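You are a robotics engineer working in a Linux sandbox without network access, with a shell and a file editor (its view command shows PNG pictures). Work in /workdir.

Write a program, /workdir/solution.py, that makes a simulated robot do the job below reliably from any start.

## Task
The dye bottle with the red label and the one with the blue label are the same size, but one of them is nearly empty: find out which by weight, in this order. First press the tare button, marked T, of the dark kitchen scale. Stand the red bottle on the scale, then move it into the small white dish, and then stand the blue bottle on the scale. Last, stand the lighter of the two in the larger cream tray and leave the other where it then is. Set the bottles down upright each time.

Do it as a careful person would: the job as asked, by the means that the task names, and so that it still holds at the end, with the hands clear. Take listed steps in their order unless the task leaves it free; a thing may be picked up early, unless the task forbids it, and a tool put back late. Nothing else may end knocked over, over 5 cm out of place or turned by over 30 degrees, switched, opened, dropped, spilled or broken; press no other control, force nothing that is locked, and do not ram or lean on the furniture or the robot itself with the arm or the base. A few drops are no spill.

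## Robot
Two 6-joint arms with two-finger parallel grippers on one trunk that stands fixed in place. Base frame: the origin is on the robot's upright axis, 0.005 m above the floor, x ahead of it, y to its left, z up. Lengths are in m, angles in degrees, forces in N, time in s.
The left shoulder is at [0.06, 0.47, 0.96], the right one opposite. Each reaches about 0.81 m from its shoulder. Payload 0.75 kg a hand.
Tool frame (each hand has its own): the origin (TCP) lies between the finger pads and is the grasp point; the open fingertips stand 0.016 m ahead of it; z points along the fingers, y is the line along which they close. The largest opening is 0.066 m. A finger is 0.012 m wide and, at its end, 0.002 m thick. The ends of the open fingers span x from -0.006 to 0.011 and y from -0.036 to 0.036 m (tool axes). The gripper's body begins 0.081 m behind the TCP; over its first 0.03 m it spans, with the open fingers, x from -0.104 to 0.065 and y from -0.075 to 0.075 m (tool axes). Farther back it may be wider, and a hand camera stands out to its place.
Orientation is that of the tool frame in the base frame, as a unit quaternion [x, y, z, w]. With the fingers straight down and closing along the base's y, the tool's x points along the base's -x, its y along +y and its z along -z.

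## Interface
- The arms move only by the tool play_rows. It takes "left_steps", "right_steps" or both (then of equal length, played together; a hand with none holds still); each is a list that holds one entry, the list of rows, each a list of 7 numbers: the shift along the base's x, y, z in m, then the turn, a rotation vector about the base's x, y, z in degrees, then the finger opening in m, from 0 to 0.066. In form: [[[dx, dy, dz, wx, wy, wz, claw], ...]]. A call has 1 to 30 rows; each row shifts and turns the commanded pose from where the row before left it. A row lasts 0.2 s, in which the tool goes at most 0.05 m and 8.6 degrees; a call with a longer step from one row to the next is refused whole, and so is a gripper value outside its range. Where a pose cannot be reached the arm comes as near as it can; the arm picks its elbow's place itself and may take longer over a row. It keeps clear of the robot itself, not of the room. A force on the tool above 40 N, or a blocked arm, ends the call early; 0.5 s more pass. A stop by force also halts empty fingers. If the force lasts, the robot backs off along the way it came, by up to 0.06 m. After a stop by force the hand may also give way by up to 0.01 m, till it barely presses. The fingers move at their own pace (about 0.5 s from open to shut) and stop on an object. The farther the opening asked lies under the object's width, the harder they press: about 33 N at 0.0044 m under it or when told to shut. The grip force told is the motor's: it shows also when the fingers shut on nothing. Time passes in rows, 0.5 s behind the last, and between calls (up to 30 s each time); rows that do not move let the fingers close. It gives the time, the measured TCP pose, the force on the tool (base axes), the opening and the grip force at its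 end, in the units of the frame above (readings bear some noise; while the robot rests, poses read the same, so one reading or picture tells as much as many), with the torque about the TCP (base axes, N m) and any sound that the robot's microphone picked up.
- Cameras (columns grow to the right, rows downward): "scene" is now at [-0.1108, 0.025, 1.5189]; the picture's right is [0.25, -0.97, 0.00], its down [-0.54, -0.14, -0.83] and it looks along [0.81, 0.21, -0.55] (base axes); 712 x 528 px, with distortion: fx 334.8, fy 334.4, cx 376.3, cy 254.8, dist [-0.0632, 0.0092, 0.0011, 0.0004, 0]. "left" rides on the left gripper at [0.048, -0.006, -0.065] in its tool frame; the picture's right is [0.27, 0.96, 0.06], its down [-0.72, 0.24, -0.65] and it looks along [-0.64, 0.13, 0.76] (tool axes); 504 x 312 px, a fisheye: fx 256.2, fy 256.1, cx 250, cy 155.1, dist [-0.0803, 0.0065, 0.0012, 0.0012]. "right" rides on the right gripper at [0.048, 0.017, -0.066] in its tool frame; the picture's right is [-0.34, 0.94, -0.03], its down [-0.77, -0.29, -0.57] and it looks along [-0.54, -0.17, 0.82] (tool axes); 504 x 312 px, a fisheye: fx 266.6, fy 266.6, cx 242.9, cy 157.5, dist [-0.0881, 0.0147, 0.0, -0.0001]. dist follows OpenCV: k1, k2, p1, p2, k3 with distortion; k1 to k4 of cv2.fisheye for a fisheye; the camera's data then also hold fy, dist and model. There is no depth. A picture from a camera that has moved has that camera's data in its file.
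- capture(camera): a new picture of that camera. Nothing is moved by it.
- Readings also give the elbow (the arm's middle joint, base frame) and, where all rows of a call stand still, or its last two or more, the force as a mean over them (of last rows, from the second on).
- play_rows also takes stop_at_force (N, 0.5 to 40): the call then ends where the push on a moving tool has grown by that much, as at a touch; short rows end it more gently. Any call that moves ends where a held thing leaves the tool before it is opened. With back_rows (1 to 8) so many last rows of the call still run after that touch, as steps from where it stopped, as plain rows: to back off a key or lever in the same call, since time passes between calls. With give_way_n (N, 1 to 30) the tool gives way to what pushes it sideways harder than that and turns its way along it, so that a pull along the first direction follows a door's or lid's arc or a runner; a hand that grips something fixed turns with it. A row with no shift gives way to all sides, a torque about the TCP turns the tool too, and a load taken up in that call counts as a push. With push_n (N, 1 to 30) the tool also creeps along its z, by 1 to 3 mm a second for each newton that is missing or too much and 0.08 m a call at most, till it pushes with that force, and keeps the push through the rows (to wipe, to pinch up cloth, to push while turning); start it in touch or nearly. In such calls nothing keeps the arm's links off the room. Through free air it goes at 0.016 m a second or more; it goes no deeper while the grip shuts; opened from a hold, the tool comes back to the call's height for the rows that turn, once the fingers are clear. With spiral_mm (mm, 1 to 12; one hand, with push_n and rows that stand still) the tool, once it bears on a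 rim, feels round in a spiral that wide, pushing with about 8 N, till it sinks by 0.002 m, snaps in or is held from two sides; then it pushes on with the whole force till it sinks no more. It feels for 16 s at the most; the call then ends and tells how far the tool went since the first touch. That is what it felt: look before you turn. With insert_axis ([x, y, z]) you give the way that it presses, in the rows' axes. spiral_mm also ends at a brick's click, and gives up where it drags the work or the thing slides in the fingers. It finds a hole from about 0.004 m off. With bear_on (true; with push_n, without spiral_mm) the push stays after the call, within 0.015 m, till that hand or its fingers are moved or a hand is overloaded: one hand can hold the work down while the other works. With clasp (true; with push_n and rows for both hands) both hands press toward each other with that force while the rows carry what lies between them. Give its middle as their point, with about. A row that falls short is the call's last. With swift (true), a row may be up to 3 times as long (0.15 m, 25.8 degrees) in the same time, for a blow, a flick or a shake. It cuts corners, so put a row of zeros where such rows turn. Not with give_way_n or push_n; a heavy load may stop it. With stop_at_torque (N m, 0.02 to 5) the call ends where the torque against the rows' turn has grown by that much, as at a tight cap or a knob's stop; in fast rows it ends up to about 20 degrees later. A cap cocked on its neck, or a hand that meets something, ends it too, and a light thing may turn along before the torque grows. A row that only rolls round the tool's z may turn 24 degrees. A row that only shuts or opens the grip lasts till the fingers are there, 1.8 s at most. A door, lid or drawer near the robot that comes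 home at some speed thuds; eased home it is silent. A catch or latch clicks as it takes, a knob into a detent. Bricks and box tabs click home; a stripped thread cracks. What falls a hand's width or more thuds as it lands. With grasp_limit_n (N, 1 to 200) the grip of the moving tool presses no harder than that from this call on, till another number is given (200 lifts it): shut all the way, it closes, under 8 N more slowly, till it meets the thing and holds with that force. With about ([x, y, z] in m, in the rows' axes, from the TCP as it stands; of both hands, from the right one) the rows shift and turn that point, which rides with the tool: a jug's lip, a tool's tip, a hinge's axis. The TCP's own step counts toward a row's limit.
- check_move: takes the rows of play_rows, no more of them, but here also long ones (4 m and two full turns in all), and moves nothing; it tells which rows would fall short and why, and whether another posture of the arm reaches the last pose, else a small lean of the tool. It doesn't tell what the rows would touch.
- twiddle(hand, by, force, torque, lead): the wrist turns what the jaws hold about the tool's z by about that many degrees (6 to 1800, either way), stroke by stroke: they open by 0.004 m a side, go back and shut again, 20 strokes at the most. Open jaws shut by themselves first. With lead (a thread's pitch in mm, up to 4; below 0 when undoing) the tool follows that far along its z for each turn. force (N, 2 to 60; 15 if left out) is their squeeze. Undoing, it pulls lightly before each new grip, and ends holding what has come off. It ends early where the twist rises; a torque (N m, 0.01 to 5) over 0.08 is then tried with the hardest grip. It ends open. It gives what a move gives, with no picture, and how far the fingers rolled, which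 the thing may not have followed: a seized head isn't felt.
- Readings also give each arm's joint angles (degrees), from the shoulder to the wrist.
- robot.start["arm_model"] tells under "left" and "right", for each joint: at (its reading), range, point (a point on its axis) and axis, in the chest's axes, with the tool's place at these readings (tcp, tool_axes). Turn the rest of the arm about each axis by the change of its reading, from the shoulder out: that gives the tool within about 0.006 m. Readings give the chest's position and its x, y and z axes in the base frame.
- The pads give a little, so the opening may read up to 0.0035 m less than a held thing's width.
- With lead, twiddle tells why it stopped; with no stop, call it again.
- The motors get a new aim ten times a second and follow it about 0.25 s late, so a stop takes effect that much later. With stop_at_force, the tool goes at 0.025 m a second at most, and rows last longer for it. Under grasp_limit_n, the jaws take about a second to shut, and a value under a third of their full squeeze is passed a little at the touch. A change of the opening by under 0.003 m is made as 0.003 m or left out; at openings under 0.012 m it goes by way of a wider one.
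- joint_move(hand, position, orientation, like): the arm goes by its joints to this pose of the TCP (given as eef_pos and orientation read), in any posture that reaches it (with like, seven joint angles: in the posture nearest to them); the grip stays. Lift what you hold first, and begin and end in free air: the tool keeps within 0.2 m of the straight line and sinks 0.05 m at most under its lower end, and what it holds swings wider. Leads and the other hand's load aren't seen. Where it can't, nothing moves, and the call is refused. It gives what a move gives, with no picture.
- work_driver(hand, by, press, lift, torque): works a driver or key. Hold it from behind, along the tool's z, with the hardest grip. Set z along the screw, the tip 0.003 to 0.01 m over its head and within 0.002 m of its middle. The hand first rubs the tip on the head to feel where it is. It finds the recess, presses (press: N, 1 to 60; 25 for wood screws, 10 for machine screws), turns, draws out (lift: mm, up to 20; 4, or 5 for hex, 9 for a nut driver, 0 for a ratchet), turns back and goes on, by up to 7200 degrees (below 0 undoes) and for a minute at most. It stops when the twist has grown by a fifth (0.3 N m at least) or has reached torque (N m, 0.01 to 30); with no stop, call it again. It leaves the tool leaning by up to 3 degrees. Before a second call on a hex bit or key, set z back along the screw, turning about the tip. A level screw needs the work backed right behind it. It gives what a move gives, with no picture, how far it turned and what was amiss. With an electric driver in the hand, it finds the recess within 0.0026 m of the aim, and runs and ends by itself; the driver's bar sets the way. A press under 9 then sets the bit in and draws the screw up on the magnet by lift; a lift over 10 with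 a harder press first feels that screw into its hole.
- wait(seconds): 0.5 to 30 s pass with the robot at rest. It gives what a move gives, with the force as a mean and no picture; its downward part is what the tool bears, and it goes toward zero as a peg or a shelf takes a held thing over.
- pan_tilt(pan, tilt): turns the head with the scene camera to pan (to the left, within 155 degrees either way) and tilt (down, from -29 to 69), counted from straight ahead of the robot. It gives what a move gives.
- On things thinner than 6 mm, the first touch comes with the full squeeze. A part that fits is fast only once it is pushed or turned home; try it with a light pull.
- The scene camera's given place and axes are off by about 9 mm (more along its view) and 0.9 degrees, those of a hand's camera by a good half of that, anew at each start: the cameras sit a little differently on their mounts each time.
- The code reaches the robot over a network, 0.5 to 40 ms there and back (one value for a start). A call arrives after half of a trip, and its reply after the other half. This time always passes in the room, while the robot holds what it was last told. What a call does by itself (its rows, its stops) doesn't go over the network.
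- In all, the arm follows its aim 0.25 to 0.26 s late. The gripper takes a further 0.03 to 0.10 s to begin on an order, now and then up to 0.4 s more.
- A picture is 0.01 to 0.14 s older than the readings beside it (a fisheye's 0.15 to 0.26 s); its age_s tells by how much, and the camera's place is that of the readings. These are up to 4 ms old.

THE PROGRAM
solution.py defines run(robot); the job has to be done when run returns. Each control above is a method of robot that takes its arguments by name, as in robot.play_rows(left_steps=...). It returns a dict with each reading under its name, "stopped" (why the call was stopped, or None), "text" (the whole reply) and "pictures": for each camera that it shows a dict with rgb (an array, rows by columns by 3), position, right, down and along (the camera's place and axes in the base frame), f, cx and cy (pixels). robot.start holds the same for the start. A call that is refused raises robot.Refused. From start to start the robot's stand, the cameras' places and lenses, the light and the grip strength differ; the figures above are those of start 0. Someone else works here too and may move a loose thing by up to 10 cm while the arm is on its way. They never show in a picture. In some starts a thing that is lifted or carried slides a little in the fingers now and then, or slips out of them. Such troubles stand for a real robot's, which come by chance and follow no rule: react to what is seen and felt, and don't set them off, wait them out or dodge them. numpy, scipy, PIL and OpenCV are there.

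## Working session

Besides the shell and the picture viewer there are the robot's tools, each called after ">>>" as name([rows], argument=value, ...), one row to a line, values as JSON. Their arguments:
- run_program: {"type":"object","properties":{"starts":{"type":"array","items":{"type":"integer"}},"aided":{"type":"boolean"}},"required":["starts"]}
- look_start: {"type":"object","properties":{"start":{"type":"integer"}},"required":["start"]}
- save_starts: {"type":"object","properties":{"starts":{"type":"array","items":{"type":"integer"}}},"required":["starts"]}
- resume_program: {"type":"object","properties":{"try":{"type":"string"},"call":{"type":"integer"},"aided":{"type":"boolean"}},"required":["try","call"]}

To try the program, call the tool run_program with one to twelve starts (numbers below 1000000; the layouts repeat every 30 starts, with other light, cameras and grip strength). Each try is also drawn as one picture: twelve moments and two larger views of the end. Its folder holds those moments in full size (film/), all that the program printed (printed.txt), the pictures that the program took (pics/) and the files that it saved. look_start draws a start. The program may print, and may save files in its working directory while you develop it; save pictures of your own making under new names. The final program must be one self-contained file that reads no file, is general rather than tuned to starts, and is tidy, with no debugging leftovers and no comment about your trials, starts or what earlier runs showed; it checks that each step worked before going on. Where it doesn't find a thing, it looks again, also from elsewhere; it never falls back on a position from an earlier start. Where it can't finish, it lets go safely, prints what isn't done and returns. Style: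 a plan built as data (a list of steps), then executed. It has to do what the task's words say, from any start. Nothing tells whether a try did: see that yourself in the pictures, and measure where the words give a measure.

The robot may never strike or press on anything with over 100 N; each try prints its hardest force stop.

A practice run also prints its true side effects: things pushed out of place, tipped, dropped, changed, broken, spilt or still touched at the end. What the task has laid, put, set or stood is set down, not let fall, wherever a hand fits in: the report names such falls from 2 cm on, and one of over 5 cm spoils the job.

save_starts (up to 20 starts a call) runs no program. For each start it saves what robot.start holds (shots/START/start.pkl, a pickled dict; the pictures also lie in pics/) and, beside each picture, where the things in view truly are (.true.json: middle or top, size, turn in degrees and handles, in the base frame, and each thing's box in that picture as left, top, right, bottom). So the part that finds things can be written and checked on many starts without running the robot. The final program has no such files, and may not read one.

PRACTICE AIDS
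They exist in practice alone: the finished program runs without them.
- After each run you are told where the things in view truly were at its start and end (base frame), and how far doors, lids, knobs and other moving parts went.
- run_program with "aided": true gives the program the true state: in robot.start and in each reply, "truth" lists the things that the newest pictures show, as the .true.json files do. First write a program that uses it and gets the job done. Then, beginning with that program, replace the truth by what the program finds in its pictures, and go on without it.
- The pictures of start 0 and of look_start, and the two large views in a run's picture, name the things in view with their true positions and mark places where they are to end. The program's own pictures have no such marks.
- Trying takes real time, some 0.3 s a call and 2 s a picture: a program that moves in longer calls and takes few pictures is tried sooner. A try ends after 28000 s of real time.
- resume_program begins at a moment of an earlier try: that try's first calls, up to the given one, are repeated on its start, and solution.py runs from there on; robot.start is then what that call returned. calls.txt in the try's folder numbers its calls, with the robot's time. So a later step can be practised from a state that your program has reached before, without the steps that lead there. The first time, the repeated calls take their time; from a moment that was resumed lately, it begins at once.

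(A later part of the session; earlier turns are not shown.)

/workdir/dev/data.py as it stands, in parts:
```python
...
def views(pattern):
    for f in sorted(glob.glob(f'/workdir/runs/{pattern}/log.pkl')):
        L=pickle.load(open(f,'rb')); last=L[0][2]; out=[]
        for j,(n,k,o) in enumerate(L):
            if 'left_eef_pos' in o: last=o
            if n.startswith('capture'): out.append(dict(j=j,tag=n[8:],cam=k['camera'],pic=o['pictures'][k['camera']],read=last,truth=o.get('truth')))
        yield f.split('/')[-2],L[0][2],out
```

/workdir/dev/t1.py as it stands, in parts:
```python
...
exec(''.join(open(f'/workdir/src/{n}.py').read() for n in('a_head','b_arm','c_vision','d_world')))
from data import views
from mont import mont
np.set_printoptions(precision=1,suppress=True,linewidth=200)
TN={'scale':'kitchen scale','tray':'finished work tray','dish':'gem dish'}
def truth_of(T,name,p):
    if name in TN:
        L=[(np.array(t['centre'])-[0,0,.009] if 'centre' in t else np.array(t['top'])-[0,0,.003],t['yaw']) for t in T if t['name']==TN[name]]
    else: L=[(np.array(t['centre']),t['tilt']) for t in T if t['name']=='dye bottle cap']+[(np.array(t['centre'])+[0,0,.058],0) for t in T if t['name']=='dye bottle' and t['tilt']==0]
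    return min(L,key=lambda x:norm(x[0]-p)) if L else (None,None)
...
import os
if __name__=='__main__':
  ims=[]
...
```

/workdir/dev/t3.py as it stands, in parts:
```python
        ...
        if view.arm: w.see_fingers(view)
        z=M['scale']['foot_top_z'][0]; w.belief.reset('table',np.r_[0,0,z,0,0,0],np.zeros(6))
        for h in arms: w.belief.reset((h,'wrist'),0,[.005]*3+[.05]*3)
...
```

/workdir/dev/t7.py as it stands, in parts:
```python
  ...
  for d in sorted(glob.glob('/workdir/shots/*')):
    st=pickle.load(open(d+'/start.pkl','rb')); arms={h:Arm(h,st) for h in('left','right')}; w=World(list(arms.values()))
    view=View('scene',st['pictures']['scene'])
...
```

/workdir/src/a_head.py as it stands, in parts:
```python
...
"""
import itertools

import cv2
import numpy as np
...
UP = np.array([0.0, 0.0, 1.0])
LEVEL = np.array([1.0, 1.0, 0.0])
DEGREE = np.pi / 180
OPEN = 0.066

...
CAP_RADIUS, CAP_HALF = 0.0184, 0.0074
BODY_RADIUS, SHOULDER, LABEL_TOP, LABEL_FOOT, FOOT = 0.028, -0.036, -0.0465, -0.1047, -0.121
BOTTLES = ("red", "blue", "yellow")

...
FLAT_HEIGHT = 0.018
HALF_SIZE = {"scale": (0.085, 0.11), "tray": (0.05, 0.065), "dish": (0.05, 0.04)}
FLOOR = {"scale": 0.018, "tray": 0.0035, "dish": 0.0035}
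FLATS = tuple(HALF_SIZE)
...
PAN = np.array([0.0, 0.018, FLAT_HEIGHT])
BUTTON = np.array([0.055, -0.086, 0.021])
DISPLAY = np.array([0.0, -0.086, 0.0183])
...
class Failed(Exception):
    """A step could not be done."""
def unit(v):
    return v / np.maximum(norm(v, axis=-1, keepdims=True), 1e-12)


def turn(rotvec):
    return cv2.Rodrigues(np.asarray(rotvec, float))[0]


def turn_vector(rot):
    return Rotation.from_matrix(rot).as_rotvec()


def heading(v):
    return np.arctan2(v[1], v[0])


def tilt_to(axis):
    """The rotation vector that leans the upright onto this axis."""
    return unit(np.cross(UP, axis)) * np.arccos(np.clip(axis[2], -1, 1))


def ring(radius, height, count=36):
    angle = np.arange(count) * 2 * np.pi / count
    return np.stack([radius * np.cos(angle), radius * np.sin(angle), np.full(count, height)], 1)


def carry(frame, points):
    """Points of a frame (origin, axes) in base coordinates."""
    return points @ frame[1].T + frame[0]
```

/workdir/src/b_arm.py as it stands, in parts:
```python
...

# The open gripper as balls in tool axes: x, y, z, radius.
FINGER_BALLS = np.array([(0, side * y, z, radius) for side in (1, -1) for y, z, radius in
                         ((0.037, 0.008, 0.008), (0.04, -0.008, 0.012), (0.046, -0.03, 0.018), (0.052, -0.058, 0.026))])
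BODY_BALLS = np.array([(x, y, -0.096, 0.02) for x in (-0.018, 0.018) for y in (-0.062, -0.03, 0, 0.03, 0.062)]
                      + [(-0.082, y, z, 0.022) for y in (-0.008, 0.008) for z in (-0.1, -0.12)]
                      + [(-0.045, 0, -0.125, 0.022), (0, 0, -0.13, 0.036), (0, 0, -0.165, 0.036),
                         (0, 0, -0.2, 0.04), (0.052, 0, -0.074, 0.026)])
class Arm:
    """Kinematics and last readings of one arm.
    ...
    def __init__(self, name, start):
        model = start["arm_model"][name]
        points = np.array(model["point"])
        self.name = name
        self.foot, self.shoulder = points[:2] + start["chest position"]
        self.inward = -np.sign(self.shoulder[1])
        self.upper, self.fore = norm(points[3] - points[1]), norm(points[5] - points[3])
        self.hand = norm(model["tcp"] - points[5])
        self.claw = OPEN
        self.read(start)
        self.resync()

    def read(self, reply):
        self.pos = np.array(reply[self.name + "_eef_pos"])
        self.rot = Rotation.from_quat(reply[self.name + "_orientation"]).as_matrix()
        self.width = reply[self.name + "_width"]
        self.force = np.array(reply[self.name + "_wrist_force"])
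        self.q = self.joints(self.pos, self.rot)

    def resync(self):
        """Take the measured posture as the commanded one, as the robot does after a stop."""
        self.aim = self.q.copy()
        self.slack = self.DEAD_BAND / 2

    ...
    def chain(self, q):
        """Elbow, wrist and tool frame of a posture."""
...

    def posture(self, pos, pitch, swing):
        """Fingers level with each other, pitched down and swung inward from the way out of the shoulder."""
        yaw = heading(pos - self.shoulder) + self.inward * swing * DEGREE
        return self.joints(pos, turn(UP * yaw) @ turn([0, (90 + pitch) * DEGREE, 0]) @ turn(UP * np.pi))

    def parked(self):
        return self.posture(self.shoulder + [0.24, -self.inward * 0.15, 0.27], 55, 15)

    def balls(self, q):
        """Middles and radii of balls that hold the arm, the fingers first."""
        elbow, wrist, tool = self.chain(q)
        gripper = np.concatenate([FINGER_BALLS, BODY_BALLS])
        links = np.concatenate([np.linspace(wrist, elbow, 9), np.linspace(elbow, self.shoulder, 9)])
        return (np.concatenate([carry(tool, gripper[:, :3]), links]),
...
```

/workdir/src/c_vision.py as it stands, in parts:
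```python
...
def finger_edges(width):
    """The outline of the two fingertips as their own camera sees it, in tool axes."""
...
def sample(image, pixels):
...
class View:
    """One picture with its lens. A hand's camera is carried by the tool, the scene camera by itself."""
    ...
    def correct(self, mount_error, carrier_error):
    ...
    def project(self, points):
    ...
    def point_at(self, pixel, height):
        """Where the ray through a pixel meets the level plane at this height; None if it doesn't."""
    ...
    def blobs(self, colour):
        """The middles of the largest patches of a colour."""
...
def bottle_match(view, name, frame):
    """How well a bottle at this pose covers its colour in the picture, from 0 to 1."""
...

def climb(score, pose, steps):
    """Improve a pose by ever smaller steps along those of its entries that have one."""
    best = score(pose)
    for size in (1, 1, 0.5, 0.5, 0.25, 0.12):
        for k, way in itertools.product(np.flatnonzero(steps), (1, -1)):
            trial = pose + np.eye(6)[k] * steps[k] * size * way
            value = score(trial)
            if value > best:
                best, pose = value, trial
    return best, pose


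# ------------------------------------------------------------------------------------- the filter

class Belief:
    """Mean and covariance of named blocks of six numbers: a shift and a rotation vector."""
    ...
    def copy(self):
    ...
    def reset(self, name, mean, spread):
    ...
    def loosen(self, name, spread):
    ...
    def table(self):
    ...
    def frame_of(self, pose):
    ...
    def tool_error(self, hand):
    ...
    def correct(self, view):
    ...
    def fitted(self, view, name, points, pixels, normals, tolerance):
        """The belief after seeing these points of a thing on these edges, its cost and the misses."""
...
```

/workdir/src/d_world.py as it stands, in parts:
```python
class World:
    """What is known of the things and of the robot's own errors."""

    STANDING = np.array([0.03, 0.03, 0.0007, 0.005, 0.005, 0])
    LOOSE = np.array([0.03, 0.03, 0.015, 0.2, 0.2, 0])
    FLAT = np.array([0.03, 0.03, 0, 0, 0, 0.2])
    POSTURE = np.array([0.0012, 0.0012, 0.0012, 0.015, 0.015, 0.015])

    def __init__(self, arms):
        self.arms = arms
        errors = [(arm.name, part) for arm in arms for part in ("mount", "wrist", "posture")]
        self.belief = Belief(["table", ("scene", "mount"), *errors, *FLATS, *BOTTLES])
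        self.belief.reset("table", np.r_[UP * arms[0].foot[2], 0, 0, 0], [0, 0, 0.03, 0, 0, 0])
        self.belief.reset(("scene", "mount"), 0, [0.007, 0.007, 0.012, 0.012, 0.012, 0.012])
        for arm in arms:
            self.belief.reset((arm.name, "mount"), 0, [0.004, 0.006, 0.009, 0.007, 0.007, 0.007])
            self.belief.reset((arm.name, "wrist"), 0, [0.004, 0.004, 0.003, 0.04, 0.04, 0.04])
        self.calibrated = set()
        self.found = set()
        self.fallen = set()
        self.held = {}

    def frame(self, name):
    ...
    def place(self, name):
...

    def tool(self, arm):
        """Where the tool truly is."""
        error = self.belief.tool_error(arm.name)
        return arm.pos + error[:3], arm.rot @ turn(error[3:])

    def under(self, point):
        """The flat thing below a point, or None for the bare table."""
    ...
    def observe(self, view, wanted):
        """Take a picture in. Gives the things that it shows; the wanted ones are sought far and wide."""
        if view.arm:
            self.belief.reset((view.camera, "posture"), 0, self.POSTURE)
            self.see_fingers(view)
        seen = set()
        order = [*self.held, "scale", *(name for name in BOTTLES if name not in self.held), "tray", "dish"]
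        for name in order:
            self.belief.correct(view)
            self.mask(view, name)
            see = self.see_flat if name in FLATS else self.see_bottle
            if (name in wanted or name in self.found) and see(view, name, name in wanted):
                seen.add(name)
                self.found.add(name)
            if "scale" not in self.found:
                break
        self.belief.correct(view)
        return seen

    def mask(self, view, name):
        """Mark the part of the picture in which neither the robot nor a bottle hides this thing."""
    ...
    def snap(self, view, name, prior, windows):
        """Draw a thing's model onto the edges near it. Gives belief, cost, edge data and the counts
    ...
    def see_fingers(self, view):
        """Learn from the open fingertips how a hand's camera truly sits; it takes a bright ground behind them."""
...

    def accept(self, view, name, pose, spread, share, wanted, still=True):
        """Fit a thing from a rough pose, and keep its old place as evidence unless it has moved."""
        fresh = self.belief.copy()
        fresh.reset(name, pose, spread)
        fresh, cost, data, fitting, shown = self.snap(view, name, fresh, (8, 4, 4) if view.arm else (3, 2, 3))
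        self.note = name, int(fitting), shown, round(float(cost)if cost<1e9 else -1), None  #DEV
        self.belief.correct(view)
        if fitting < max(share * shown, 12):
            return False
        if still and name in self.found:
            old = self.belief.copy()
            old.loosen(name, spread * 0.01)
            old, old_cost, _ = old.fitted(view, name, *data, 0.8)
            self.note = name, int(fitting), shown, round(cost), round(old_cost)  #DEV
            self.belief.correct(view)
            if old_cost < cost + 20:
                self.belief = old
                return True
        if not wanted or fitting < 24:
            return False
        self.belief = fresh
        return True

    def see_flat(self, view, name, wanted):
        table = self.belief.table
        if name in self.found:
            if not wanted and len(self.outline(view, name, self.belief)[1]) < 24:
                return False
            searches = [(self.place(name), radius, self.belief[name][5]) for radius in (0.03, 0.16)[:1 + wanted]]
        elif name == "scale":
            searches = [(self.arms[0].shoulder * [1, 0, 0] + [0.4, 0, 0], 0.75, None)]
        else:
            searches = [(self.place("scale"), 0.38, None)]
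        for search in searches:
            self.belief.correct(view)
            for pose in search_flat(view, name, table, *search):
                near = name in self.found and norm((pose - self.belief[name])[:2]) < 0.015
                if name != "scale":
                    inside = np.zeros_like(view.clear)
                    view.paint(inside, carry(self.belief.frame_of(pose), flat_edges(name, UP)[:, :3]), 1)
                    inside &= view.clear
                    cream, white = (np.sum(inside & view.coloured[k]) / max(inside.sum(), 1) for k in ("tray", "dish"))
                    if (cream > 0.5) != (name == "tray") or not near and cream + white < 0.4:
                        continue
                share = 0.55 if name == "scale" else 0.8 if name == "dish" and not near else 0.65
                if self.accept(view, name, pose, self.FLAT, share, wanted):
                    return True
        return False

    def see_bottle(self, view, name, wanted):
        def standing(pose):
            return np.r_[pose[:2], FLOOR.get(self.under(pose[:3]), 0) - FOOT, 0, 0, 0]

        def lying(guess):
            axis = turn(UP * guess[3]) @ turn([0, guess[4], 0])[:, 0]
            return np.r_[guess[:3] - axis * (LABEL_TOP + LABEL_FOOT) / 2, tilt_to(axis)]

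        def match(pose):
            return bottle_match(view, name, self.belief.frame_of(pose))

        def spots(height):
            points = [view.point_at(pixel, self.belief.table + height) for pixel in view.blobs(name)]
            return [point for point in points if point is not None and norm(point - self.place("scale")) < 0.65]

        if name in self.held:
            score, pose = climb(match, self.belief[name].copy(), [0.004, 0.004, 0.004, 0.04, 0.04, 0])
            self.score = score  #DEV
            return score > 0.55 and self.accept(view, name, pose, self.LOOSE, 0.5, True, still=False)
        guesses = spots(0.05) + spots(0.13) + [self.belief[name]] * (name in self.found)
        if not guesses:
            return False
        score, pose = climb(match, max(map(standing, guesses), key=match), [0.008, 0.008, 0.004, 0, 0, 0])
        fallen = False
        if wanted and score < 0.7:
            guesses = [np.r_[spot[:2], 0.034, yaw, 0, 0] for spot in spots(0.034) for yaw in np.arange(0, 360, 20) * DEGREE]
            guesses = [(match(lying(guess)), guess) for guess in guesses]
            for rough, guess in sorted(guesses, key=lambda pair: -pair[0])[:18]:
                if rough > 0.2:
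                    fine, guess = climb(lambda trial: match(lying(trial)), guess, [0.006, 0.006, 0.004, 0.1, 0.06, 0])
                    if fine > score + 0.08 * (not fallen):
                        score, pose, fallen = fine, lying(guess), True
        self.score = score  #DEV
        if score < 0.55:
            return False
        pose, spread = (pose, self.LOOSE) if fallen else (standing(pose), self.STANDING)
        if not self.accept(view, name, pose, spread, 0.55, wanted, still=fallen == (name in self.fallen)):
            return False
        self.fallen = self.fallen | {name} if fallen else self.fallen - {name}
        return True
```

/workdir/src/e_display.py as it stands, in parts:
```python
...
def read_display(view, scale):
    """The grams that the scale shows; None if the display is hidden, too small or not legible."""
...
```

View /workdir/dev/m.png

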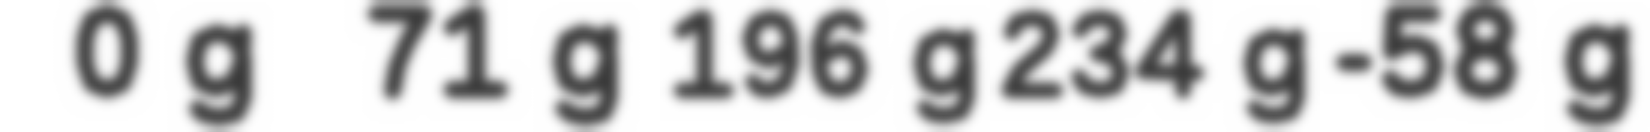

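```bash
cd /workdir; python3 - <<'E'
s=open('src/b_arm.py').read()
a=s.index("    def posture(self"); b=s.index("    def parked(")
s=s[:a]+'''    def facing(self, pos, pitch, swing):
        """Tool axes with level fingers, pitched down and swung inward from the way out of the shoulder."""
        yaw = heading(pos - self.shoulder) + self.inward * swing * DEGREE
        return turn(UP * yaw) @ turn([0, (90 + pitch) * DEGREE, 0]) @ turn(UP * np.pi)

    def posture(self, pos, pitch, swing=SWING):
        return self.joints(pos, self.facing(pos, pitch, swing))

    def raised(self, q):
        """A posture high above the things, on the same bearing."""
        out = (self.pose(q)[0] - self.shoulder) * LEVEL
        return self.posture(self.shoulder + unit(out) * np.clip(norm(out), 0.3, 0.58) + UP * 0.21, 40)

'''+s[b:]
s=s.replace("0.27], 55, 15)","0.27], 55)").replace("# The open gripper as balls","SWING = 15\n\n# The open gripper as balls")
open('src/b_arm.py','w').write(s)
s=open('src/c_vision.py').read()
a=s.index("def climb("); b=s.index("\n\n# ------------------------------------------------------------------------------------- the filter")
s=s[:a]+'''def climb(score, guess, steps):
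    """Improve a guess by ever smaller steps along those of its entries that have one."""
    best, size = score(guess), 1
    for _ in range(14):
        before = best
        for k, way in itertools.product(np.flatnonzero(steps), (1, -1)):
            trial = guess + np.eye(6)[k] * steps[k] * size * way
            value = score(trial)
            if value > best:
                best, guess = value, trial
        size /= 1 if best > before + 0.005 else 2
        if size < 0.2:
            break
    return best, guess
'''+s[b:]
open('src/c_vision.py','w').write(s)

s=open('src/d_world.py').read()
a=s.index("    def accept("); b=s.index("    def see_flat(")
s=s[:a]+'''    def accept(self, view, name, pose, spread, share, wanted):
        """Fit a thing from a rough pose, and keep its old place as evidence unless it has moved."""
        fresh = self.belief.copy()
        fresh.reset(name, pose, spread)
        fresh, cost, data, fitting, shown = self.snap(view, name, fresh, (8, 4, 4) if view.arm else (3, 2, 3))
        self.note = name, int(fitting), shown, round(min(cost, 999)), None  #DEV
        belief = fresh if wanted and fitting >= max(0.65 * shown, 24) and cost < 50 else None
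        if fitting < max(share * shown, 14):
            belief = None
        elif name in self.found:
            old = self.belief.copy()
            old.loosen(name, spread * 0.012)
            old, old_cost, _ = old.fitted(view, name, *data, 0.8)
            self.note = self.note[:4] + (round(old_cost),)  #DEV
            if old_cost < min(cost + 20, 60):
                belief = old
        if belief is fresh: debug("    new place", view.camera, self.note)  #DEV
        self.belief = belief or self.belief
        self.belief.correct(view)
        return belief is not None

'''+s[b:]
a=s.index("    def see_bottle(")
s=s[:a]+'''    def see_bottle(self, view, name, wanted):
        """Try the bottle as standing first. Else it is free: a guess is then its label's middle and its axis."""
        def standing(pose):
            return np.r_[pose[:2], FLOOR.get(self.under(pose[:3]), 0) - FOOT, 0, 0, 0]

        def free(guess):
            return np.r_[guess[:3] - unit(guess[3:]) * LABEL_MIDDLE - UP * self.belief.table, tilt_to(unit(guess[3:]))]

        def match(pose):
            return bottle_match(view, name, self.belief.frame_of(pose))

        def match_free(guess):
            return match(free(guess)) if name in self.held or 0.02 < guess[2] - self.belief.table < 0.08 else 0

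        def spots(height):
            points = [view.point_at(pixel, self.belief.table + height) for pixel in view.blobs(name)]
            return [point for point in points if point is not None and norm(point - self.place("scale")) < 0.6]

        score, pose, spread, guesses = 0, None, self.STANDING, []
        if name in self.held:
            guesses = [np.r_[self.point_on(name, LABEL_MIDDLE), self.axis(name)]]
        elif starts := spots(0.05) + spots(0.13) + [self.belief[name]] * (name in self.found):
            score, pose = climb(match, max(map(standing, starts), key=match), [0.008, 0.008, 0.002, 0, 0, 0])
            pose = standing(pose)
            if wanted and score < 0.75:
                guesses = [np.r_[spot, axis] for spot in spots(0.034) for axis in ring(1, 0, 18)]
                guesses = sorted(guesses, key=match_free)[-14:]
                guesses.append(np.r_[pose[:3] + UP * (self.belief.table + LABEL_MIDDLE), UP])
            if name in self.found and not self.upright(name):
                guesses.append(np.r_[self.point_on(name, LABEL_MIDDLE), self.axis(name)])
        needed = score + 0.1
        for guess in guesses:
            if match_free(guess) > 0.15:
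                value, guess = climb(match_free, guess, [0.005, 0.005, 0.004, 0.08, 0.08, 0.06])
                if value > max(needed, score):
                    score, pose, spread = value, free(guess), self.LOOSE
        self.score = score  #DEV
        return score > 0.55 and self.accept(view, name, pose, spread, 0.55, wanted)
'''
s=s.replace("        self.fallen = set()\n","")
s=s.replace('''    def tool(self, arm):''','''    def axis(self, name):
        return self.frame(name)[1][:, 2]

    def point_on(self, name, height):
        return carry(self.frame(name), UP * height)

    def upright(self, name):
        return self.axis(name)[2] > np.cos(10 * DEGREE)

    def stands_in(self, name, target):
        """Whether a bottle is upright and wholly on this flat thing."""
        origin, axes = self.frame(target)
        offset = abs((self.point_on(name, FOOT) - origin) @ axes)[:2]
        return self.upright(name) and bool(np.all(offset < np.subtract(HALF_SIZE[target], BODY_RADIUS)))

    def joints(self, arm, pos, rot):
        """The posture, as read, at which the tool truly has this pose."""
        error = self.belief.tool_error(arm.name)
        return arm.joints(pos - error[:3], rot @ turn(-error[3:]))

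    def grip(self, name, tool):
        """A bottle's cap and axis in the axes of a tool."""
        return (self.place(name) - tool[0]) @ tool[1], self.axis(name) @ tool[1]

    def ride(self, name, arm):
        """Put a held bottle where the hand has taken it."""
        (cap, axis), tool = self.held[name], self.tool(arm)
        self.belief.reset(name, np.r_[carry(tool, cap) - UP * self.belief.table, tilt_to(tool[1] @ axis)], self.HELD)

    def tool(self, arm):''')
s=s.replace('''    def tool(self, arm):
        """Where the tool truly is."""
        error = self.belief.tool_error(arm.name)
        return arm.pos + error[:3], arm.rot @ turn(error[3:])''','''    def tool(self, arm, q=None):
        """Where the tool truly is, now or at a posture."""
        error = self.belief.tool_error(arm.name)
        pos, rot = (arm.pos, arm.rot) if q is None else arm.pose(q)
        return pos + error[:3], rot @ turn(error[3:])''')
s=s.replace("    FLAT = np","    HELD = np.array([0.006, 0.006, 0.006, 0.08, 0.08, 0])\n    FLAT = np")
s=s.replace('''            if "scale" not in self.found:
                break''','''            if name == "scale" and name not in self.found:
                break''')
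open('src/d_world.py','w').write(s)
s=open('src/a_head.py').read()
s=s.replace('BOTTLES = (','LABEL_MIDDLE = (LABEL_TOP + LABEL_FOOT) / 2\nBOTTLES = (').replace("import itertools\n","import itertools\nfrom collections import namedtuple\n")
open('src/a_head.py','w').write(s)
E
cat > src/f_plan.py <<'E'


# ---------------------------------------------------------------------------------------- planning

Way = namedtuple("Way", "cost arm path")
NO_WAY = Way(np.inf, None, [])
SWINGS = (15, 30, 0, 45, -15, -30, -45)
CARRY_HEIGHT, HOVER_HEIGHT = 0.041, 0.031


def box_distance(excess):
    return norm(np.maximum(excess, 0), axis=-1) + np.minimum(excess.max(-1), 0)


def dense(path):
    """A path with further postures at least every five degrees."""
    legs = [np.linspace(a, b, 2 + int(abs(b - a).max() / (5 * DEGREE)))[1:] for a, b in zip(path, path[1:])]
    return [path[0], *itertools.chain(*legs)]


def way_back(rot):
    """The direction in which open fingers leave a cap."""
    return unit(0.8 * UP - rot[:, 2])


class Planner:
    """Chooses arms, postures and paths that are in reach and keep clear of the things."""

    def __init__(self, world):
        self.world = world

    def gap(self, arm, q, bottle=None, grip=None):
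        """The arm's least distance from anything. The fingers may touch the bottle, or carry it in this grip."""
        world = self.world
        middles, radii = arm.balls(q)
        tool, fingers = world.tool(arm, q), len(FINGER_BALLS)
        gripper = fingers + len(BODY_BALLS)
        middles[:gripper] = carry(tool, np.concatenate([FINGER_BALLS, BODY_BALLS])[:, :3])
        if grip:
            cap, axis = grip
            middles = np.r_[middles, carry(tool, np.linspace(cap - axis * 0.02, cap + axis * (FOOT + BODY_RADIUS), 5))]
            radii = np.r_[radii, np.full(5, BODY_RADIUS)]
        low = middles[:, 2] - world.belief.table
        gaps = []
        for name in world.found:
            origin, axes = world.frame(name)
            local = (middles - origin) @ axes
            if name in FLATS:
                low = np.minimum(low, box_distance(abs(local) - [*HALF_SIZE[name], FLAT_HEIGHT]))
            elif name != bottle or not grip:
                radial, height = norm(local[:, :2], axis=1), local[:, 2]
                distance = np.min([box_distance(np.c_[radial - radius, height - top, FOOT - height])
                                   for radius, top in ((CAP_RADIUS, CAP_HALF), (BODY_RADIUS, SHOULDER / 1.5))], 0)
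                gaps.append((distance - radii)[fingers * (name == bottle):].min())
        # The fingers' place is known best, so they may come nearer to the table than the rest.
        low[:fingers] += 0.01
        return min([(low - radii).min(), *gaps])

    def cost(self, arm, path, bottle=None, grip=None):
        """Grows as the path nears things or the end of the reach; infinite where it can't be gone."""
        if not all(map(arm.allows, path)):
            return np.inf
        gap = min(self.gap(arm, q, bottle, grip) for q in dense(path))
        bend = min(q[2] for q in path) / DEGREE
        return np.inf if gap < 0.006 else max(0.028 - gap, 0)**2 * 2e4 + max(32 - bend, 0) / 8

    def route(self, arm, goal):
        """A path for the empty hand: the direct one if that is clear, else one high over the things."""
        high, over = arm.raised(arm.q), arm.raised(goal)
        enough = min(0.04, self.gap(arm, arm.q) - 0.002, self.gap(arm, goal) - 0.002)
        return max(([goal], [over, goal], [high, over, goal]),
                   key=lambda path: min(enough, *(self.gap(arm, q) for q in dense([arm.q, *path]))))

    def change_cost(self, arm):
        return 1.0 * (norm(arm.q - arm.parked()) < 0.2) + 0.5 * (arm.name not in self.world.calibrated)

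    def press(self):
        """Postures over the tare button: for a first look, for a second, and with the fingertips on it."""
        world, ways = self.world, []
        button = carry(world.frame("scale"), BUTTON)
        for arm, pitch, swing in itertools.product(world.arms, (70, 80, 60, 50, 90), SWINGS):
            rot = arm.facing(button, pitch, swing)
            path = [world.joints(arm, button - rot[:, 2] * FINGERTIP + UP * height, rot) for height in (0.08, 0.025, 0)]
            cost = abs(pitch - 72) / 10 + abs(swing - SWING) / 15 + self.change_cost(arm) + norm(button - arm.shoulder)
            ways.append(Way(cost + self.cost(arm, path), arm, path))
        return min(ways, key=lambda way: way.cost)

    def grasps(self, name):
        """All ways onto a bottle's cap: postures for a first look, for a second, and for the grip."""
        world = self.world
        cap, axis = world.point_on(name, -0.002), world.axis(name)
        for arm, pitch, swing in itertools.product(world.arms, range(10, 131, 5), SWINGS):
            along = arm.facing(cap, pitch, swing)[:, 2]
            slant = np.arcsin(np.clip(-along @ axis, -1, 1)) / DEGREE
            if 9 < slant < 66 and (pitch < 90 or not world.upright(name)):
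                across = unit(np.cross(along, axis))
                rot = np.transpose([np.cross(across, along), across, along])
                path = [world.joints(arm, cap + way_back(rot) * distance, rot) for distance in (0.075, 0.032, 0)]
                cost = abs(slant - 35) / 10 + abs(swing - SWING) / 15 + self.change_cost(arm)
                cost += min(norm(turn_vector(world.tool(arm)[1] @ rot.T)) * 8, 0.8)
                yield Way(cost + self.cost(arm, path, name), arm, path)

    def holding(self, arm, grip, foot, swing, lean=0.0):
        """The tool's pose that holds a bottle over this point, upright to within lean."""
        cap, axis = grip
        rot = arm.facing(foot, np.arcsin(-axis[2]) / DEGREE, swing)
        tilt = tilt_to(rot @ axis)
        rot = turn(rot[:, 1] * lean) @ turn(-tilt) @ rot
        return foot - rot @ (cap + axis * FOOT), rot

    def lift(self, arm, q, name, grip):
        """From the grip up to carrying height; a bottle that lay is turned upright in the air."""
        world = self.world
        pos, rot = world.tool(arm, q)
        if (rot @ grip[1])[2] > 0.8:
            rise = CARRY_HEIGHT - FOOT + world.belief.table - carry((pos, rot), grip[0])[2]
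            return Way(0, arm, [world.joints(arm, pos + UP * max(rise, 0.02), rot)])
        ways = []
        for (rise, height), swing in itertools.product(((0.06, 0.08), (0.11, 0.1), (0.17, 0.17)), SWINGS):
            foot = pos * LEVEL + UP * (world.belief.table + height)
            path = [world.joints(arm, pos + UP * rise / 2, rot), world.joints(arm, pos + UP * rise, rot),
                    world.joints(arm, *self.holding(arm, grip, foot, swing))]
            ways.append(Way(self.cost(arm, path, name, grip) + 20 * rise + abs(swing - SWING) / 15, arm, path))
        return min(ways, key=lambda way: way.cost)

    def over_table(self, point, margin=0.0):
        """Whether a point lies between things that stand on the table, and so surely over it."""
        places = np.array([self.world.place(name)[:2] for name in self.world.found] + self.world.trodden)
        hull = cv2.convexHull(np.float32(places * 1000))
        return cv2.pointPolygonTest(hull, (1000 * point[0], 1000 * point[1]), True) > -1000 * margin

    def spots(self, name, target):
        """Points to stand a bottle on, each with its cost: on a flat thing, or (no target) wherever there is room."""
        world = self.world
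        if target:
            step, count = {"scale": (0.02, 2), "tray": (0.01, 2), "dish": (0.009, 1)}[target]
            middle = PAN if target == "scale" else UP * FLOOR[target]
            room = np.subtract(HALF_SIZE[target], BODY_RADIUS + 0.011)
            shifts = [np.array([*k, 0]) * step for k in itertools.product(range(-count, count + 1), repeat=2)]
            return [(norm(shift) * 2 / step, carry(world.frame(target), middle + shift))
                    for shift in shifts if np.all(abs(shift[:2]) < room)]
        spots = []
        for shift in itertools.product(np.arange(-0.4, 0.4, 0.015), repeat=2):
            point = world.place("scale") + [*shift, 0]
            if self.over_table(point, 0.01):
                room = min(box_distance(abs((point - world.place(flat)) @ world.frame(flat)[1])[:2] - HALF_SIZE[flat])
                           for flat in world.found.intersection(FLATS)) - BODY_RADIUS
                if room > 0.012:
                    spots.append((max(0.03 - room, 0) * 200 + 15 * norm((point - world.place(name))[:2]), point))
        return spots

    def put(self, arm, q, name, grip, spots, limit=np.inf):
        """The best way to carry a held bottle to just above one of these spots."""
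        world, best = self.world, NO_WAY._replace(cost=limit)
        start, start_rot = world.tool(arm, q)
        options = [(cost + abs(swing - SWING) / 15 + lean, spot, swing, lean)
                   for (cost, spot), swing, lean in itertools.product(spots, SWINGS, (0, 4))]
        for cost, spot, swing, lean in sorted(options, key=lambda option: option[0]):
            if cost >= best.cost:
                break
            down, rot = self.holding(arm, grip, spot, swing, lean * DEGREE)
            hover = down + UP * (world.belief.table + HOVER_HEIGHT - spot[2])
            ends = [world.joints(arm, pos, rot) for pos in (hover, down, down + way_back(rot) * 0.075)]
            cost += self.cost(arm, ends, name)
            span = norm((hover - start) * LEVEL)
            side, spin = unit(np.cross(UP, hover - start)), turn_vector(rot @ start_rot.T)
            end = hover + UP * (CARRY_HEIGHT - HOVER_HEIGHT)
            for extra, bulge, rise in ((0, 0, 0), (2, 0.05, 0), (2, -0.05, 0), (4, 0.1, 0), (4, -0.1, 0), (9, 0, 0.12)):
                if cost + extra >= best.cost:
                    break
                if bulge and not self.over_table((start + end) / 2 + side * bulge, 0.02):
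                    continue
                shares = np.linspace(0, 1, 3 + int(span / 0.03))[not rise:] if span > 0.025 else []
                path = [world.joints(arm, start + (end - start) * k + side * bulge * np.sin(np.pi * k) + UP * rise,
                                     turn(spin * k) @ start_rot) for k in shares] + ends[:1]
                twist = abs(np.diff([q, *path], axis=0)).max() / DEGREE
                total = cost + extra + max(twist - 30, 0) / 10 + self.cost(arm, path[:-1] or ends[:1], name, grip) / 2
                if total < best.cost:
                    best = Way(total, arm, path)
        return best if best.arm else NO_WAY

    def pick(self, name, spots):
        """The best grasp from which the bottle can be lifted and stood on one of these spots."""
        best = NO_WAY
        for cost, arm, path in sorted(self.grasps(name), key=lambda way: way.cost):
            if cost + 1 >= best.cost:
                break
            grip = self.world.grip(name, self.world.tool(arm, path[-1]))
            lift = self.lift(arm, path[-1], name, grip)
            reachable = [spot for spot in spots if norm((spot[1] - arm.shoulder)[:2]) < arm.reach]
            cost += lift.cost
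            cost += self.put(arm, lift.path[-1], name, grip, reachable, best.cost - cost).cost if cost < best.cost else 0
            if cost < best.cost:
                best = Way(cost, arm, path)
        return best

    def relay_spots(self, name, target):
        """Free spots from which the arm that is nearer to the target can take the bottle on."""
        world = self.world
        arm = min(world.arms, key=lambda arm: norm(world.place(target) - arm.shoulder))
        spots = self.spots(name, None)
        for x, y in itertools.product(np.linspace(-0.048, 0.048, 5), np.linspace(-0.075, 0.075, 7)):
            if norm(BUTTON[:2] - [x, y]) > BODY_RADIUS + 0.018:
                spots.append((5, carry(world.frame("scale"), np.array([x, y, FLAT_HEIGHT]))))
        spare = [arm.reach - norm((spot - arm.shoulder)[:2]) for _, spot in spots]
        return [(cost + max(0.08 - more, 0) * 100, spot) for (cost, spot), more in zip(spots, spare) if more > 0.03]

    def vantages(self, point, height):
        """Ways to postures from which a hand's camera looks at a point over its fingers, the best first."""
        world, ways = self.world, []
        for arm, pitch, swing in itertools.product(world.arms, (50, 35, 20), (15, -20)):
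            rot = arm.facing(point, pitch, swing)
            back = (height + 0.075) / np.tan((pitch + 27) * DEGREE) - 0.02
            q = world.joints(arm, point + UP * height - unit(rot[:, 2] * LEVEL) * back, rot)
            ways.append(Way(self.cost(arm, [q]) + self.change_cost(arm) + (50 - pitch) / 20 + (swing < 0), arm, [q]))
        return sorted((way for way in ways if way.cost < 4), key=lambda way: way.cost)

    def backdrops(self, arm, view):
        """Postures in which the hand's camera has the bright table behind both fingers, the best first."""
        world, ways = self.world, []
        bright = cv2.blur(np.float32(view.clear & view.coloured["dish"]), (21, 21))
        for shift, pitch, swing in itertools.product([0, *ring(0.1, 0, 6), *ring(0.2, 0, 10)], (5, 25), (20, -20, -45)):
            pos = world.place("scale") + shift + UP * (0.29 - 0.002 * pitch)
            q = arm.posture(pos, pitch, swing)
            eye = carry(arm.pose(q), BODY_BALLS[-1, :3])
            rays = carry(arm.pose(q), finger_edges(OPEN)[:, :3]) - eye
            ground = eye + rays * (world.belief.table - eye[2]) / rays[:, 2:]
            dark = 1 - sample(bright, view.project(ground)).mean()
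            ways.append(Way(self.cost(arm, [q]) + 10 * dark + 0.3 * norm(q - arm.q) + 2 * (not self.over_table(
                ground.mean(0), 0.15)), arm, [q]))
        return sorted((way for way in ways if way.cost < np.inf), key=lambda way: way.cost)
E
cat > src/g_job.py <<'E'


# --------------------------------------------------------------------------------------- the robot

class Body:
    """Moves the arms and takes the pictures."""

    def __init__(self, robot):
        self.robot = robot
        self.arms = {name: Arm(name, robot.start) for name in ("left", "right")}
        self.world = World(list(self.arms.values()))
        self.planner = Planner(self.world)
        self.views = {}
        self.fresh = set()
        self.heard = ""
        for name, arm in self.arms.items():
            if name in robot.start["pictures"]:
                self.world.see_fingers(View(name, robot.start["pictures"][name], arm))

    def follow(self, arm, path, step=0.03, rest=0):
        """Go through these postures, at most one step a row, then stand still for some rows."""
        rows = arm.rows(path, step) + [[0.0] * 6 + [arm.claw]] * rest
        self.fresh = set()
        for first in range(0, len(rows), 30):
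            reply = self.robot.play_rows(**{arm.name + "_steps": [rows[first:first + 30]]})
            for each in self.arms.values():
                each.read(reply)
            self.heard += str(reply.get("heard", ""))
            short = "out of reach" in reply["text"]
            debug("   go", arm.name, len(rows), (arm.pos - arm.pose(path[-1])[0]) * 1000 if len(path) else "", arm.force, arm.width, reply["stopped"] or "", "SHORT" * short, reply.get("heard", ""))  #DEV
            if reply["stopped"] or short:
                arm.resync()
            if self.world.held and arm.claw == 0 and arm.width < 1.3 * CAP_RADIUS:
                self.let_fall(arm)
                raise Failed("the bottle slipped out of the fingers")
            if reply["stopped"]:
                raise Failed(f"the {arm.name} arm was stopped: {reply['stopped']}")
            if short:
                break

    def let_fall(self, arm):
        """Note that the hand no longer carries its bottle."""
        for name in list(self.world.held):
            self.world.ride(name, arm)
            del self.world.held[name]

    def settle(self, arm, q, lever=(0, 0, 0), tolerance=0.002):
        """Correct the soft arm until this point of the tool is where the posture has it."""
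        for _ in range(5):
            miss = norm(carry((arm.pos, arm.rot), np.array(lever)) - carry(arm.pose(q), np.array(lever)))
            if miss < tolerance:
                return
            self.follow(arm, [q], 0.015)
        if miss > 0.008:
            raise Failed(f"the {arm.name} arm doesn't get where it should")

    def travel(self, arm, q):
        """Take the empty hand to a posture, with the other arm out of the way."""
        self.park(*(other for other in self.arms.values() if other is not arm))
        self.follow(arm, self.planner.route(arm, q), rest=1)

    def park(self, *arms):
        for arm in arms:
            if norm(arm.q - arm.parked()) > 0.2:
                self.follow(arm, self.planner.route(arm, arm.parked()))

    def withdraw(self, arm):
        """Open the fingers and take them up and back."""
        arm.claw = OPEN
        self.let_fall(arm)
        self.follow(arm, [], rest=3)
        self.follow(arm, [arm.joints(arm.pos + way_back(arm.rot) * distance, arm.rot) for distance in (0.035, 0.075)],
                    0.02, rest=1)

    def look(self, camera, *wanted):
        """Take a picture and give the things that it shows. Bottles are always sought."""
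        picture = self.robot.capture(camera=camera)["pictures"][camera]
        self.views[camera] = View(camera, picture, self.arms.get(camera))
        seen = self.world.observe(self.views[camera], {*wanted, *BOTTLES})
        report(self, camera, seen, wanted)  #DEV
        self.fresh |= seen
        return seen

    def turn_head(self, pan, tilt):
        self.robot.pan_tilt(pan=float(pan), tilt=float(np.clip(tilt, 0, 65)))
        self.world.belief.loosen(("scene", "mount"), [0.001, 0.001, 0.001, 0.005, 0.005, 0.005])

    def viewpoints(self, name):
        """Bring one camera after another to where it may see a thing, and give its name."""
        world = self.world
        yield "scene"
        self.park(*self.arms.values())
        yield "scene"
        if "scale" in world.found:
            places = [world.place(other) for other in ({name} & world.found or world.found)]
            sight = np.mean(places, 0) - self.views["scene"].pos
            self.turn_head(heading(sight) / DEGREE, np.arcsin(-unit(sight)[2]) / DEGREE)
            yield "scene"
            for height in (0.22, 0.3):
                for way in self.planner.vantages(np.mean(places, 0) * LEVEL + UP * world.belief.table, height)[:3]:
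                    self.travel(way.arm, way.path[0])
                    yield way.arm.name
            self.park(*self.arms.values())
        for pan, tilt in ((-40, 40), (40, 40), (0, 25), (0, 45)):
            self.turn_head(pan, tilt)
            yield "scene"

    def find(self, *names):
        """Look, also from elsewhere, until each of these things has been seen anew."""
        missing = set(names) - self.fresh
        for name in names:
            cameras = self.viewpoints(name)
            while name in missing:
                camera = next(cameras, None)
                if camera is None:
                    raise Failed(f"can't find the {name}" + " bottle" * (name in BOTTLES))
                missing -= self.look(camera, *FLATS)

    def calibrate(self, arm):
        """Let a hand's camera see its own fingertips, once."""
        if arm.name not in self.world.calibrated:
            for way in self.planner.backdrops(arm, self.views["scene"])[:16:2]:
                self.travel(arm, way.path[0])
                self.look(arm.name, *FLATS)
                if arm.name in self.world.calibrated:
                    return
            raise Failed(f"the {arm.name} camera doesn't see its fingers")

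    def approach(self, name, plan):
        """Come up to a thing in stages, looking at each one and planning anew. Gives the way to finish."""
        way, stage = plan(), 0
        for _ in range(10):
            if way.cost == np.inf:
                raise Failed(f"there is no clear way to the {name}" + " bottle" * (name in BOTTLES))
            arm = way.arm
            debug("  way", name, arm.name, round(way.cost, 1), way.path[-1] / DEGREE, "pitch", np.arcsin(-arm.pose(way.path[-1])[1][2, 2]) // DEGREE)  #DEV
            if arm.name not in self.world.calibrated:
                self.calibrate(arm)
                way = plan()
                continue
            if stage:
                self.follow(arm, [way.path[1]], 0.02, rest=1)
            else:
                self.travel(arm, way.path[0])
            if name not in self.look(arm.name, name):
                self.find(name)
            way = plan()
            there = way.arm is arm and norm(arm.pose(way.path[stage])[0] - arm.pos) < (0.012 if stage else 0.025)
            there = there and abs(way.path[stage] - arm.q).max() < 20 * DEGREE
            if there and stage:
                return way
            stage = int(there)
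        raise Failed(f"the hand doesn't come to rest at the {name}" + " bottle" * (name in BOTTLES))


# ----------------------------------------------------------------------------------------- the job

class Job(Body):
    """The steps of the job. Each checks its own outcome and raises Failed if that is amiss."""

    def __init__(self, robot):
        super().__init__(robot)
        self.grams = {}
        self.homes = {}

    def survey(self):
        self.park(*self.arms.values())
        self.find("scale", "red", "blue", "tray")

    def stand_up(self):
        """Stand a bottle that lies, or that bears on the scale, on the bare table."""
        world = self.world

        def amiss(name):
            return not world.upright(name) or world.under(world.point_on(name, FOOT)) == "scale"

        for name in ("red", "blue"):
            self.find(name)
            if amiss(name):
                self.move(name, lambda: self.planner.spots(name, None))
                if amiss(name):
                    raise Failed(f"the {name} bottle doesn't stand on the table")

    def tare(self):
        self.find("scale")
        _, arm, path = self.approach("scale", self.planner.press)
        touch, rot = arm.pose(path[-1])
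        arm.claw = 0
        self.follow(arm, [], rest=3)
        self.settle(arm, arm.joints(touch + UP * 0.008, rot))
        self.heard, blocked = "", 0
        while blocked < 0.012 and arm.pos[2] > touch[2] - 0.01:
            clicked, height = "click" in self.heard, arm.pos[2] - 0.003
            self.follow(arm, [arm.joints(np.r_[touch[:2], height - 0.002 * clicked], rot)], 0.01)
            blocked = max(blocked + arm.pos[2] - height, 0)
            debug("   press", (arm.pos - touch) * 1000, blocked)  #DEV
            if clicked:
                break
        self.follow(arm, [path[1]], 0.02)
        arm.claw = OPEN
        self.follow(arm, [path[0]], 0.02, rest=2)
        if "click" not in self.heard or abs(self.display()) > 1:
            raise Failed("the tare button didn't take")

    def display(self):
        """Read the scale with a hand's camera, until two pictures agree."""
        world, readings = self.world, []

        def cameras():
            arm = min(self.arms.values(), key=lambda arm: norm(arm.pos - world.place("scale")))
            yield arm.name
            for height in (0.15, 0.11, 0.19):
                self.find("scale")
                for way in self.planner.vantages(carry(world.frame("scale"), DISPLAY), height)[:2]:
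                    self.travel(way.arm, way.path[0])
                    yield way.arm.name

        for camera in cameras():
            for _ in range(3):
                if "scale" not in self.look(camera, "scale"):
                    break
                world.mask(self.views[camera], "scale")
                grams = read_display(self.views[camera], world.frame("scale"))
                if grams is None:
                    break
                if readings and abs(grams - readings[-1]) <= 1:
                    return grams
                readings.append(grams)
                self.robot.wait(seconds=0.5)
        raise Failed("can't read the scale")

    def weigh(self, name):
        self.stand(name, "scale")
        self.grams[name] = self.display()
        if self.grams[name] < 5:
            raise Failed(f"the scale doesn't show the {name} bottle's weight")
        print(f"The {name} bottle weighs {self.grams[name]} g.")

    def stand(self, name, target):
        world, planner = self.world, self.planner
        self.find(name, target)
        if planner.pick(name, planner.spots(name, target)).cost == np.inf:
            self.move(name, lambda: planner.relay_spots(name, target))
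        self.move(name, lambda: planner.spots(name, target), target)
        self.find(name, target)
        if not world.stands_in(name, target):
            raise Failed(f"the {name} bottle doesn't stand well on the {target}")
        self.homes[name] = target

    def stand_lighter(self, target):
        self.stand(min(self.grams, key=self.grams.get), target)

    def move(self, name, spots, target=None):
        """Take a bottle by its cap, stand it on one of the spots, and look at it."""
        arm = self.pick(name, spots)
        self.put(arm, name, spots, target)
        self.look("scene", *FLATS)
        if not {name, target} - {None} <= self.fresh:
            self.look(arm.name, *FLATS)
        self.find(name)

    def pick(self, name, spots):
        world = self.world
        _, arm, path = self.approach(name, lambda: self.planner.pick(name, spots()))
        self.settle(arm, path[-1])
        grip = world.grip(name, world.tool(arm))
        arm.claw = 0
        self.follow(arm, [], rest=4)
        report(self, "shut", {name}, ())  #DEV
        if abs(arm.width - 2 * CAP_RADIUS) > 0.009:
            raise Failed(f"the fingers missed the {name} bottle's cap")
        world.trodden.append(world.place(name)[:2])
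        world.held[name] = grip[0] * [1, 0, 1], grip[1]
        self.follow(arm, self.planner.lift(arm, arm.q, name, world.held[name]).path, 0.015, rest=1)
        return arm

    def put(self, arm, name, spots, target):
        """Carry the held bottle until it is seen right over a spot, set it down and let go."""
        world = self.world
        for _ in range(8):
            world.ride(name, arm)
            seen = self.look(arm.name, target) | self.look("scene", *FLATS)
            if name in seen:
                world.held[name] = world.grip(name, world.tool(arm))
            cap, axis = world.held[name]
            way = self.planner.put(arm, arm.q, name, world.held[name], spots())
            if way.cost == np.inf:
                raise Failed(f"there is no clear way to set the {name} bottle down")
            foot = cap + axis * FOOT
            miss = max(norm(carry(arm.pose(way.path[-1]), point) - carry((arm.pos, arm.rot), point)) for point in (cap, foot))
            debug("  put", name, target, "seen" if target in seen else "UNSEEN", round(way.cost, 1), "miss", round(miss * 1000), cap * 1000, axis / DEGREE)  #DEV
            self.follow(arm, way.path, 0.022, rest=1)
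            self.settle(arm, way.path[-1], foot)
            if miss < 0.008 and self.lower(arm, way.path[-1], foot):
                self.withdraw(arm)
                return
        raise Failed(f"the {name} bottle doesn't come to rest over its place")

    def lower(self, arm, hover, foot):
        """Go down in small steps until the bottle's foot bears. If that is too high up, go back and say so."""
        world = self.world
        pos, rot = arm.pose(hover)
        floor = world.belief.table + FLOOR.get(world.under(carry(world.tool(arm), foot)), 0)
        lags = [0, 0]
        for _ in range(20):
            goal = arm.pos[2] - 0.004
            self.follow(arm, [arm.joints(np.r_[pos[:2], goal], rot)], 0.008)
            lags.append(arm.pos[2] - goal)
            height = carry(world.tool(arm), foot)[2] - floor
            debug("   lower", round(height * 1000, 1), round(lags[-1] * 1000, 1))  #DEV
            if height < -0.007 or height < 0.007 and sum(lags[-2:]) > 0.0045:
                return True
            if sum(lags[-3:]) > 0.009:
                break
        self.follow(arm, [hover], 0.015, rest=1)
        return False

    def finish(self):
        """Clear the hands and see that the outcome holds."""
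        self.park(*self.arms.values())
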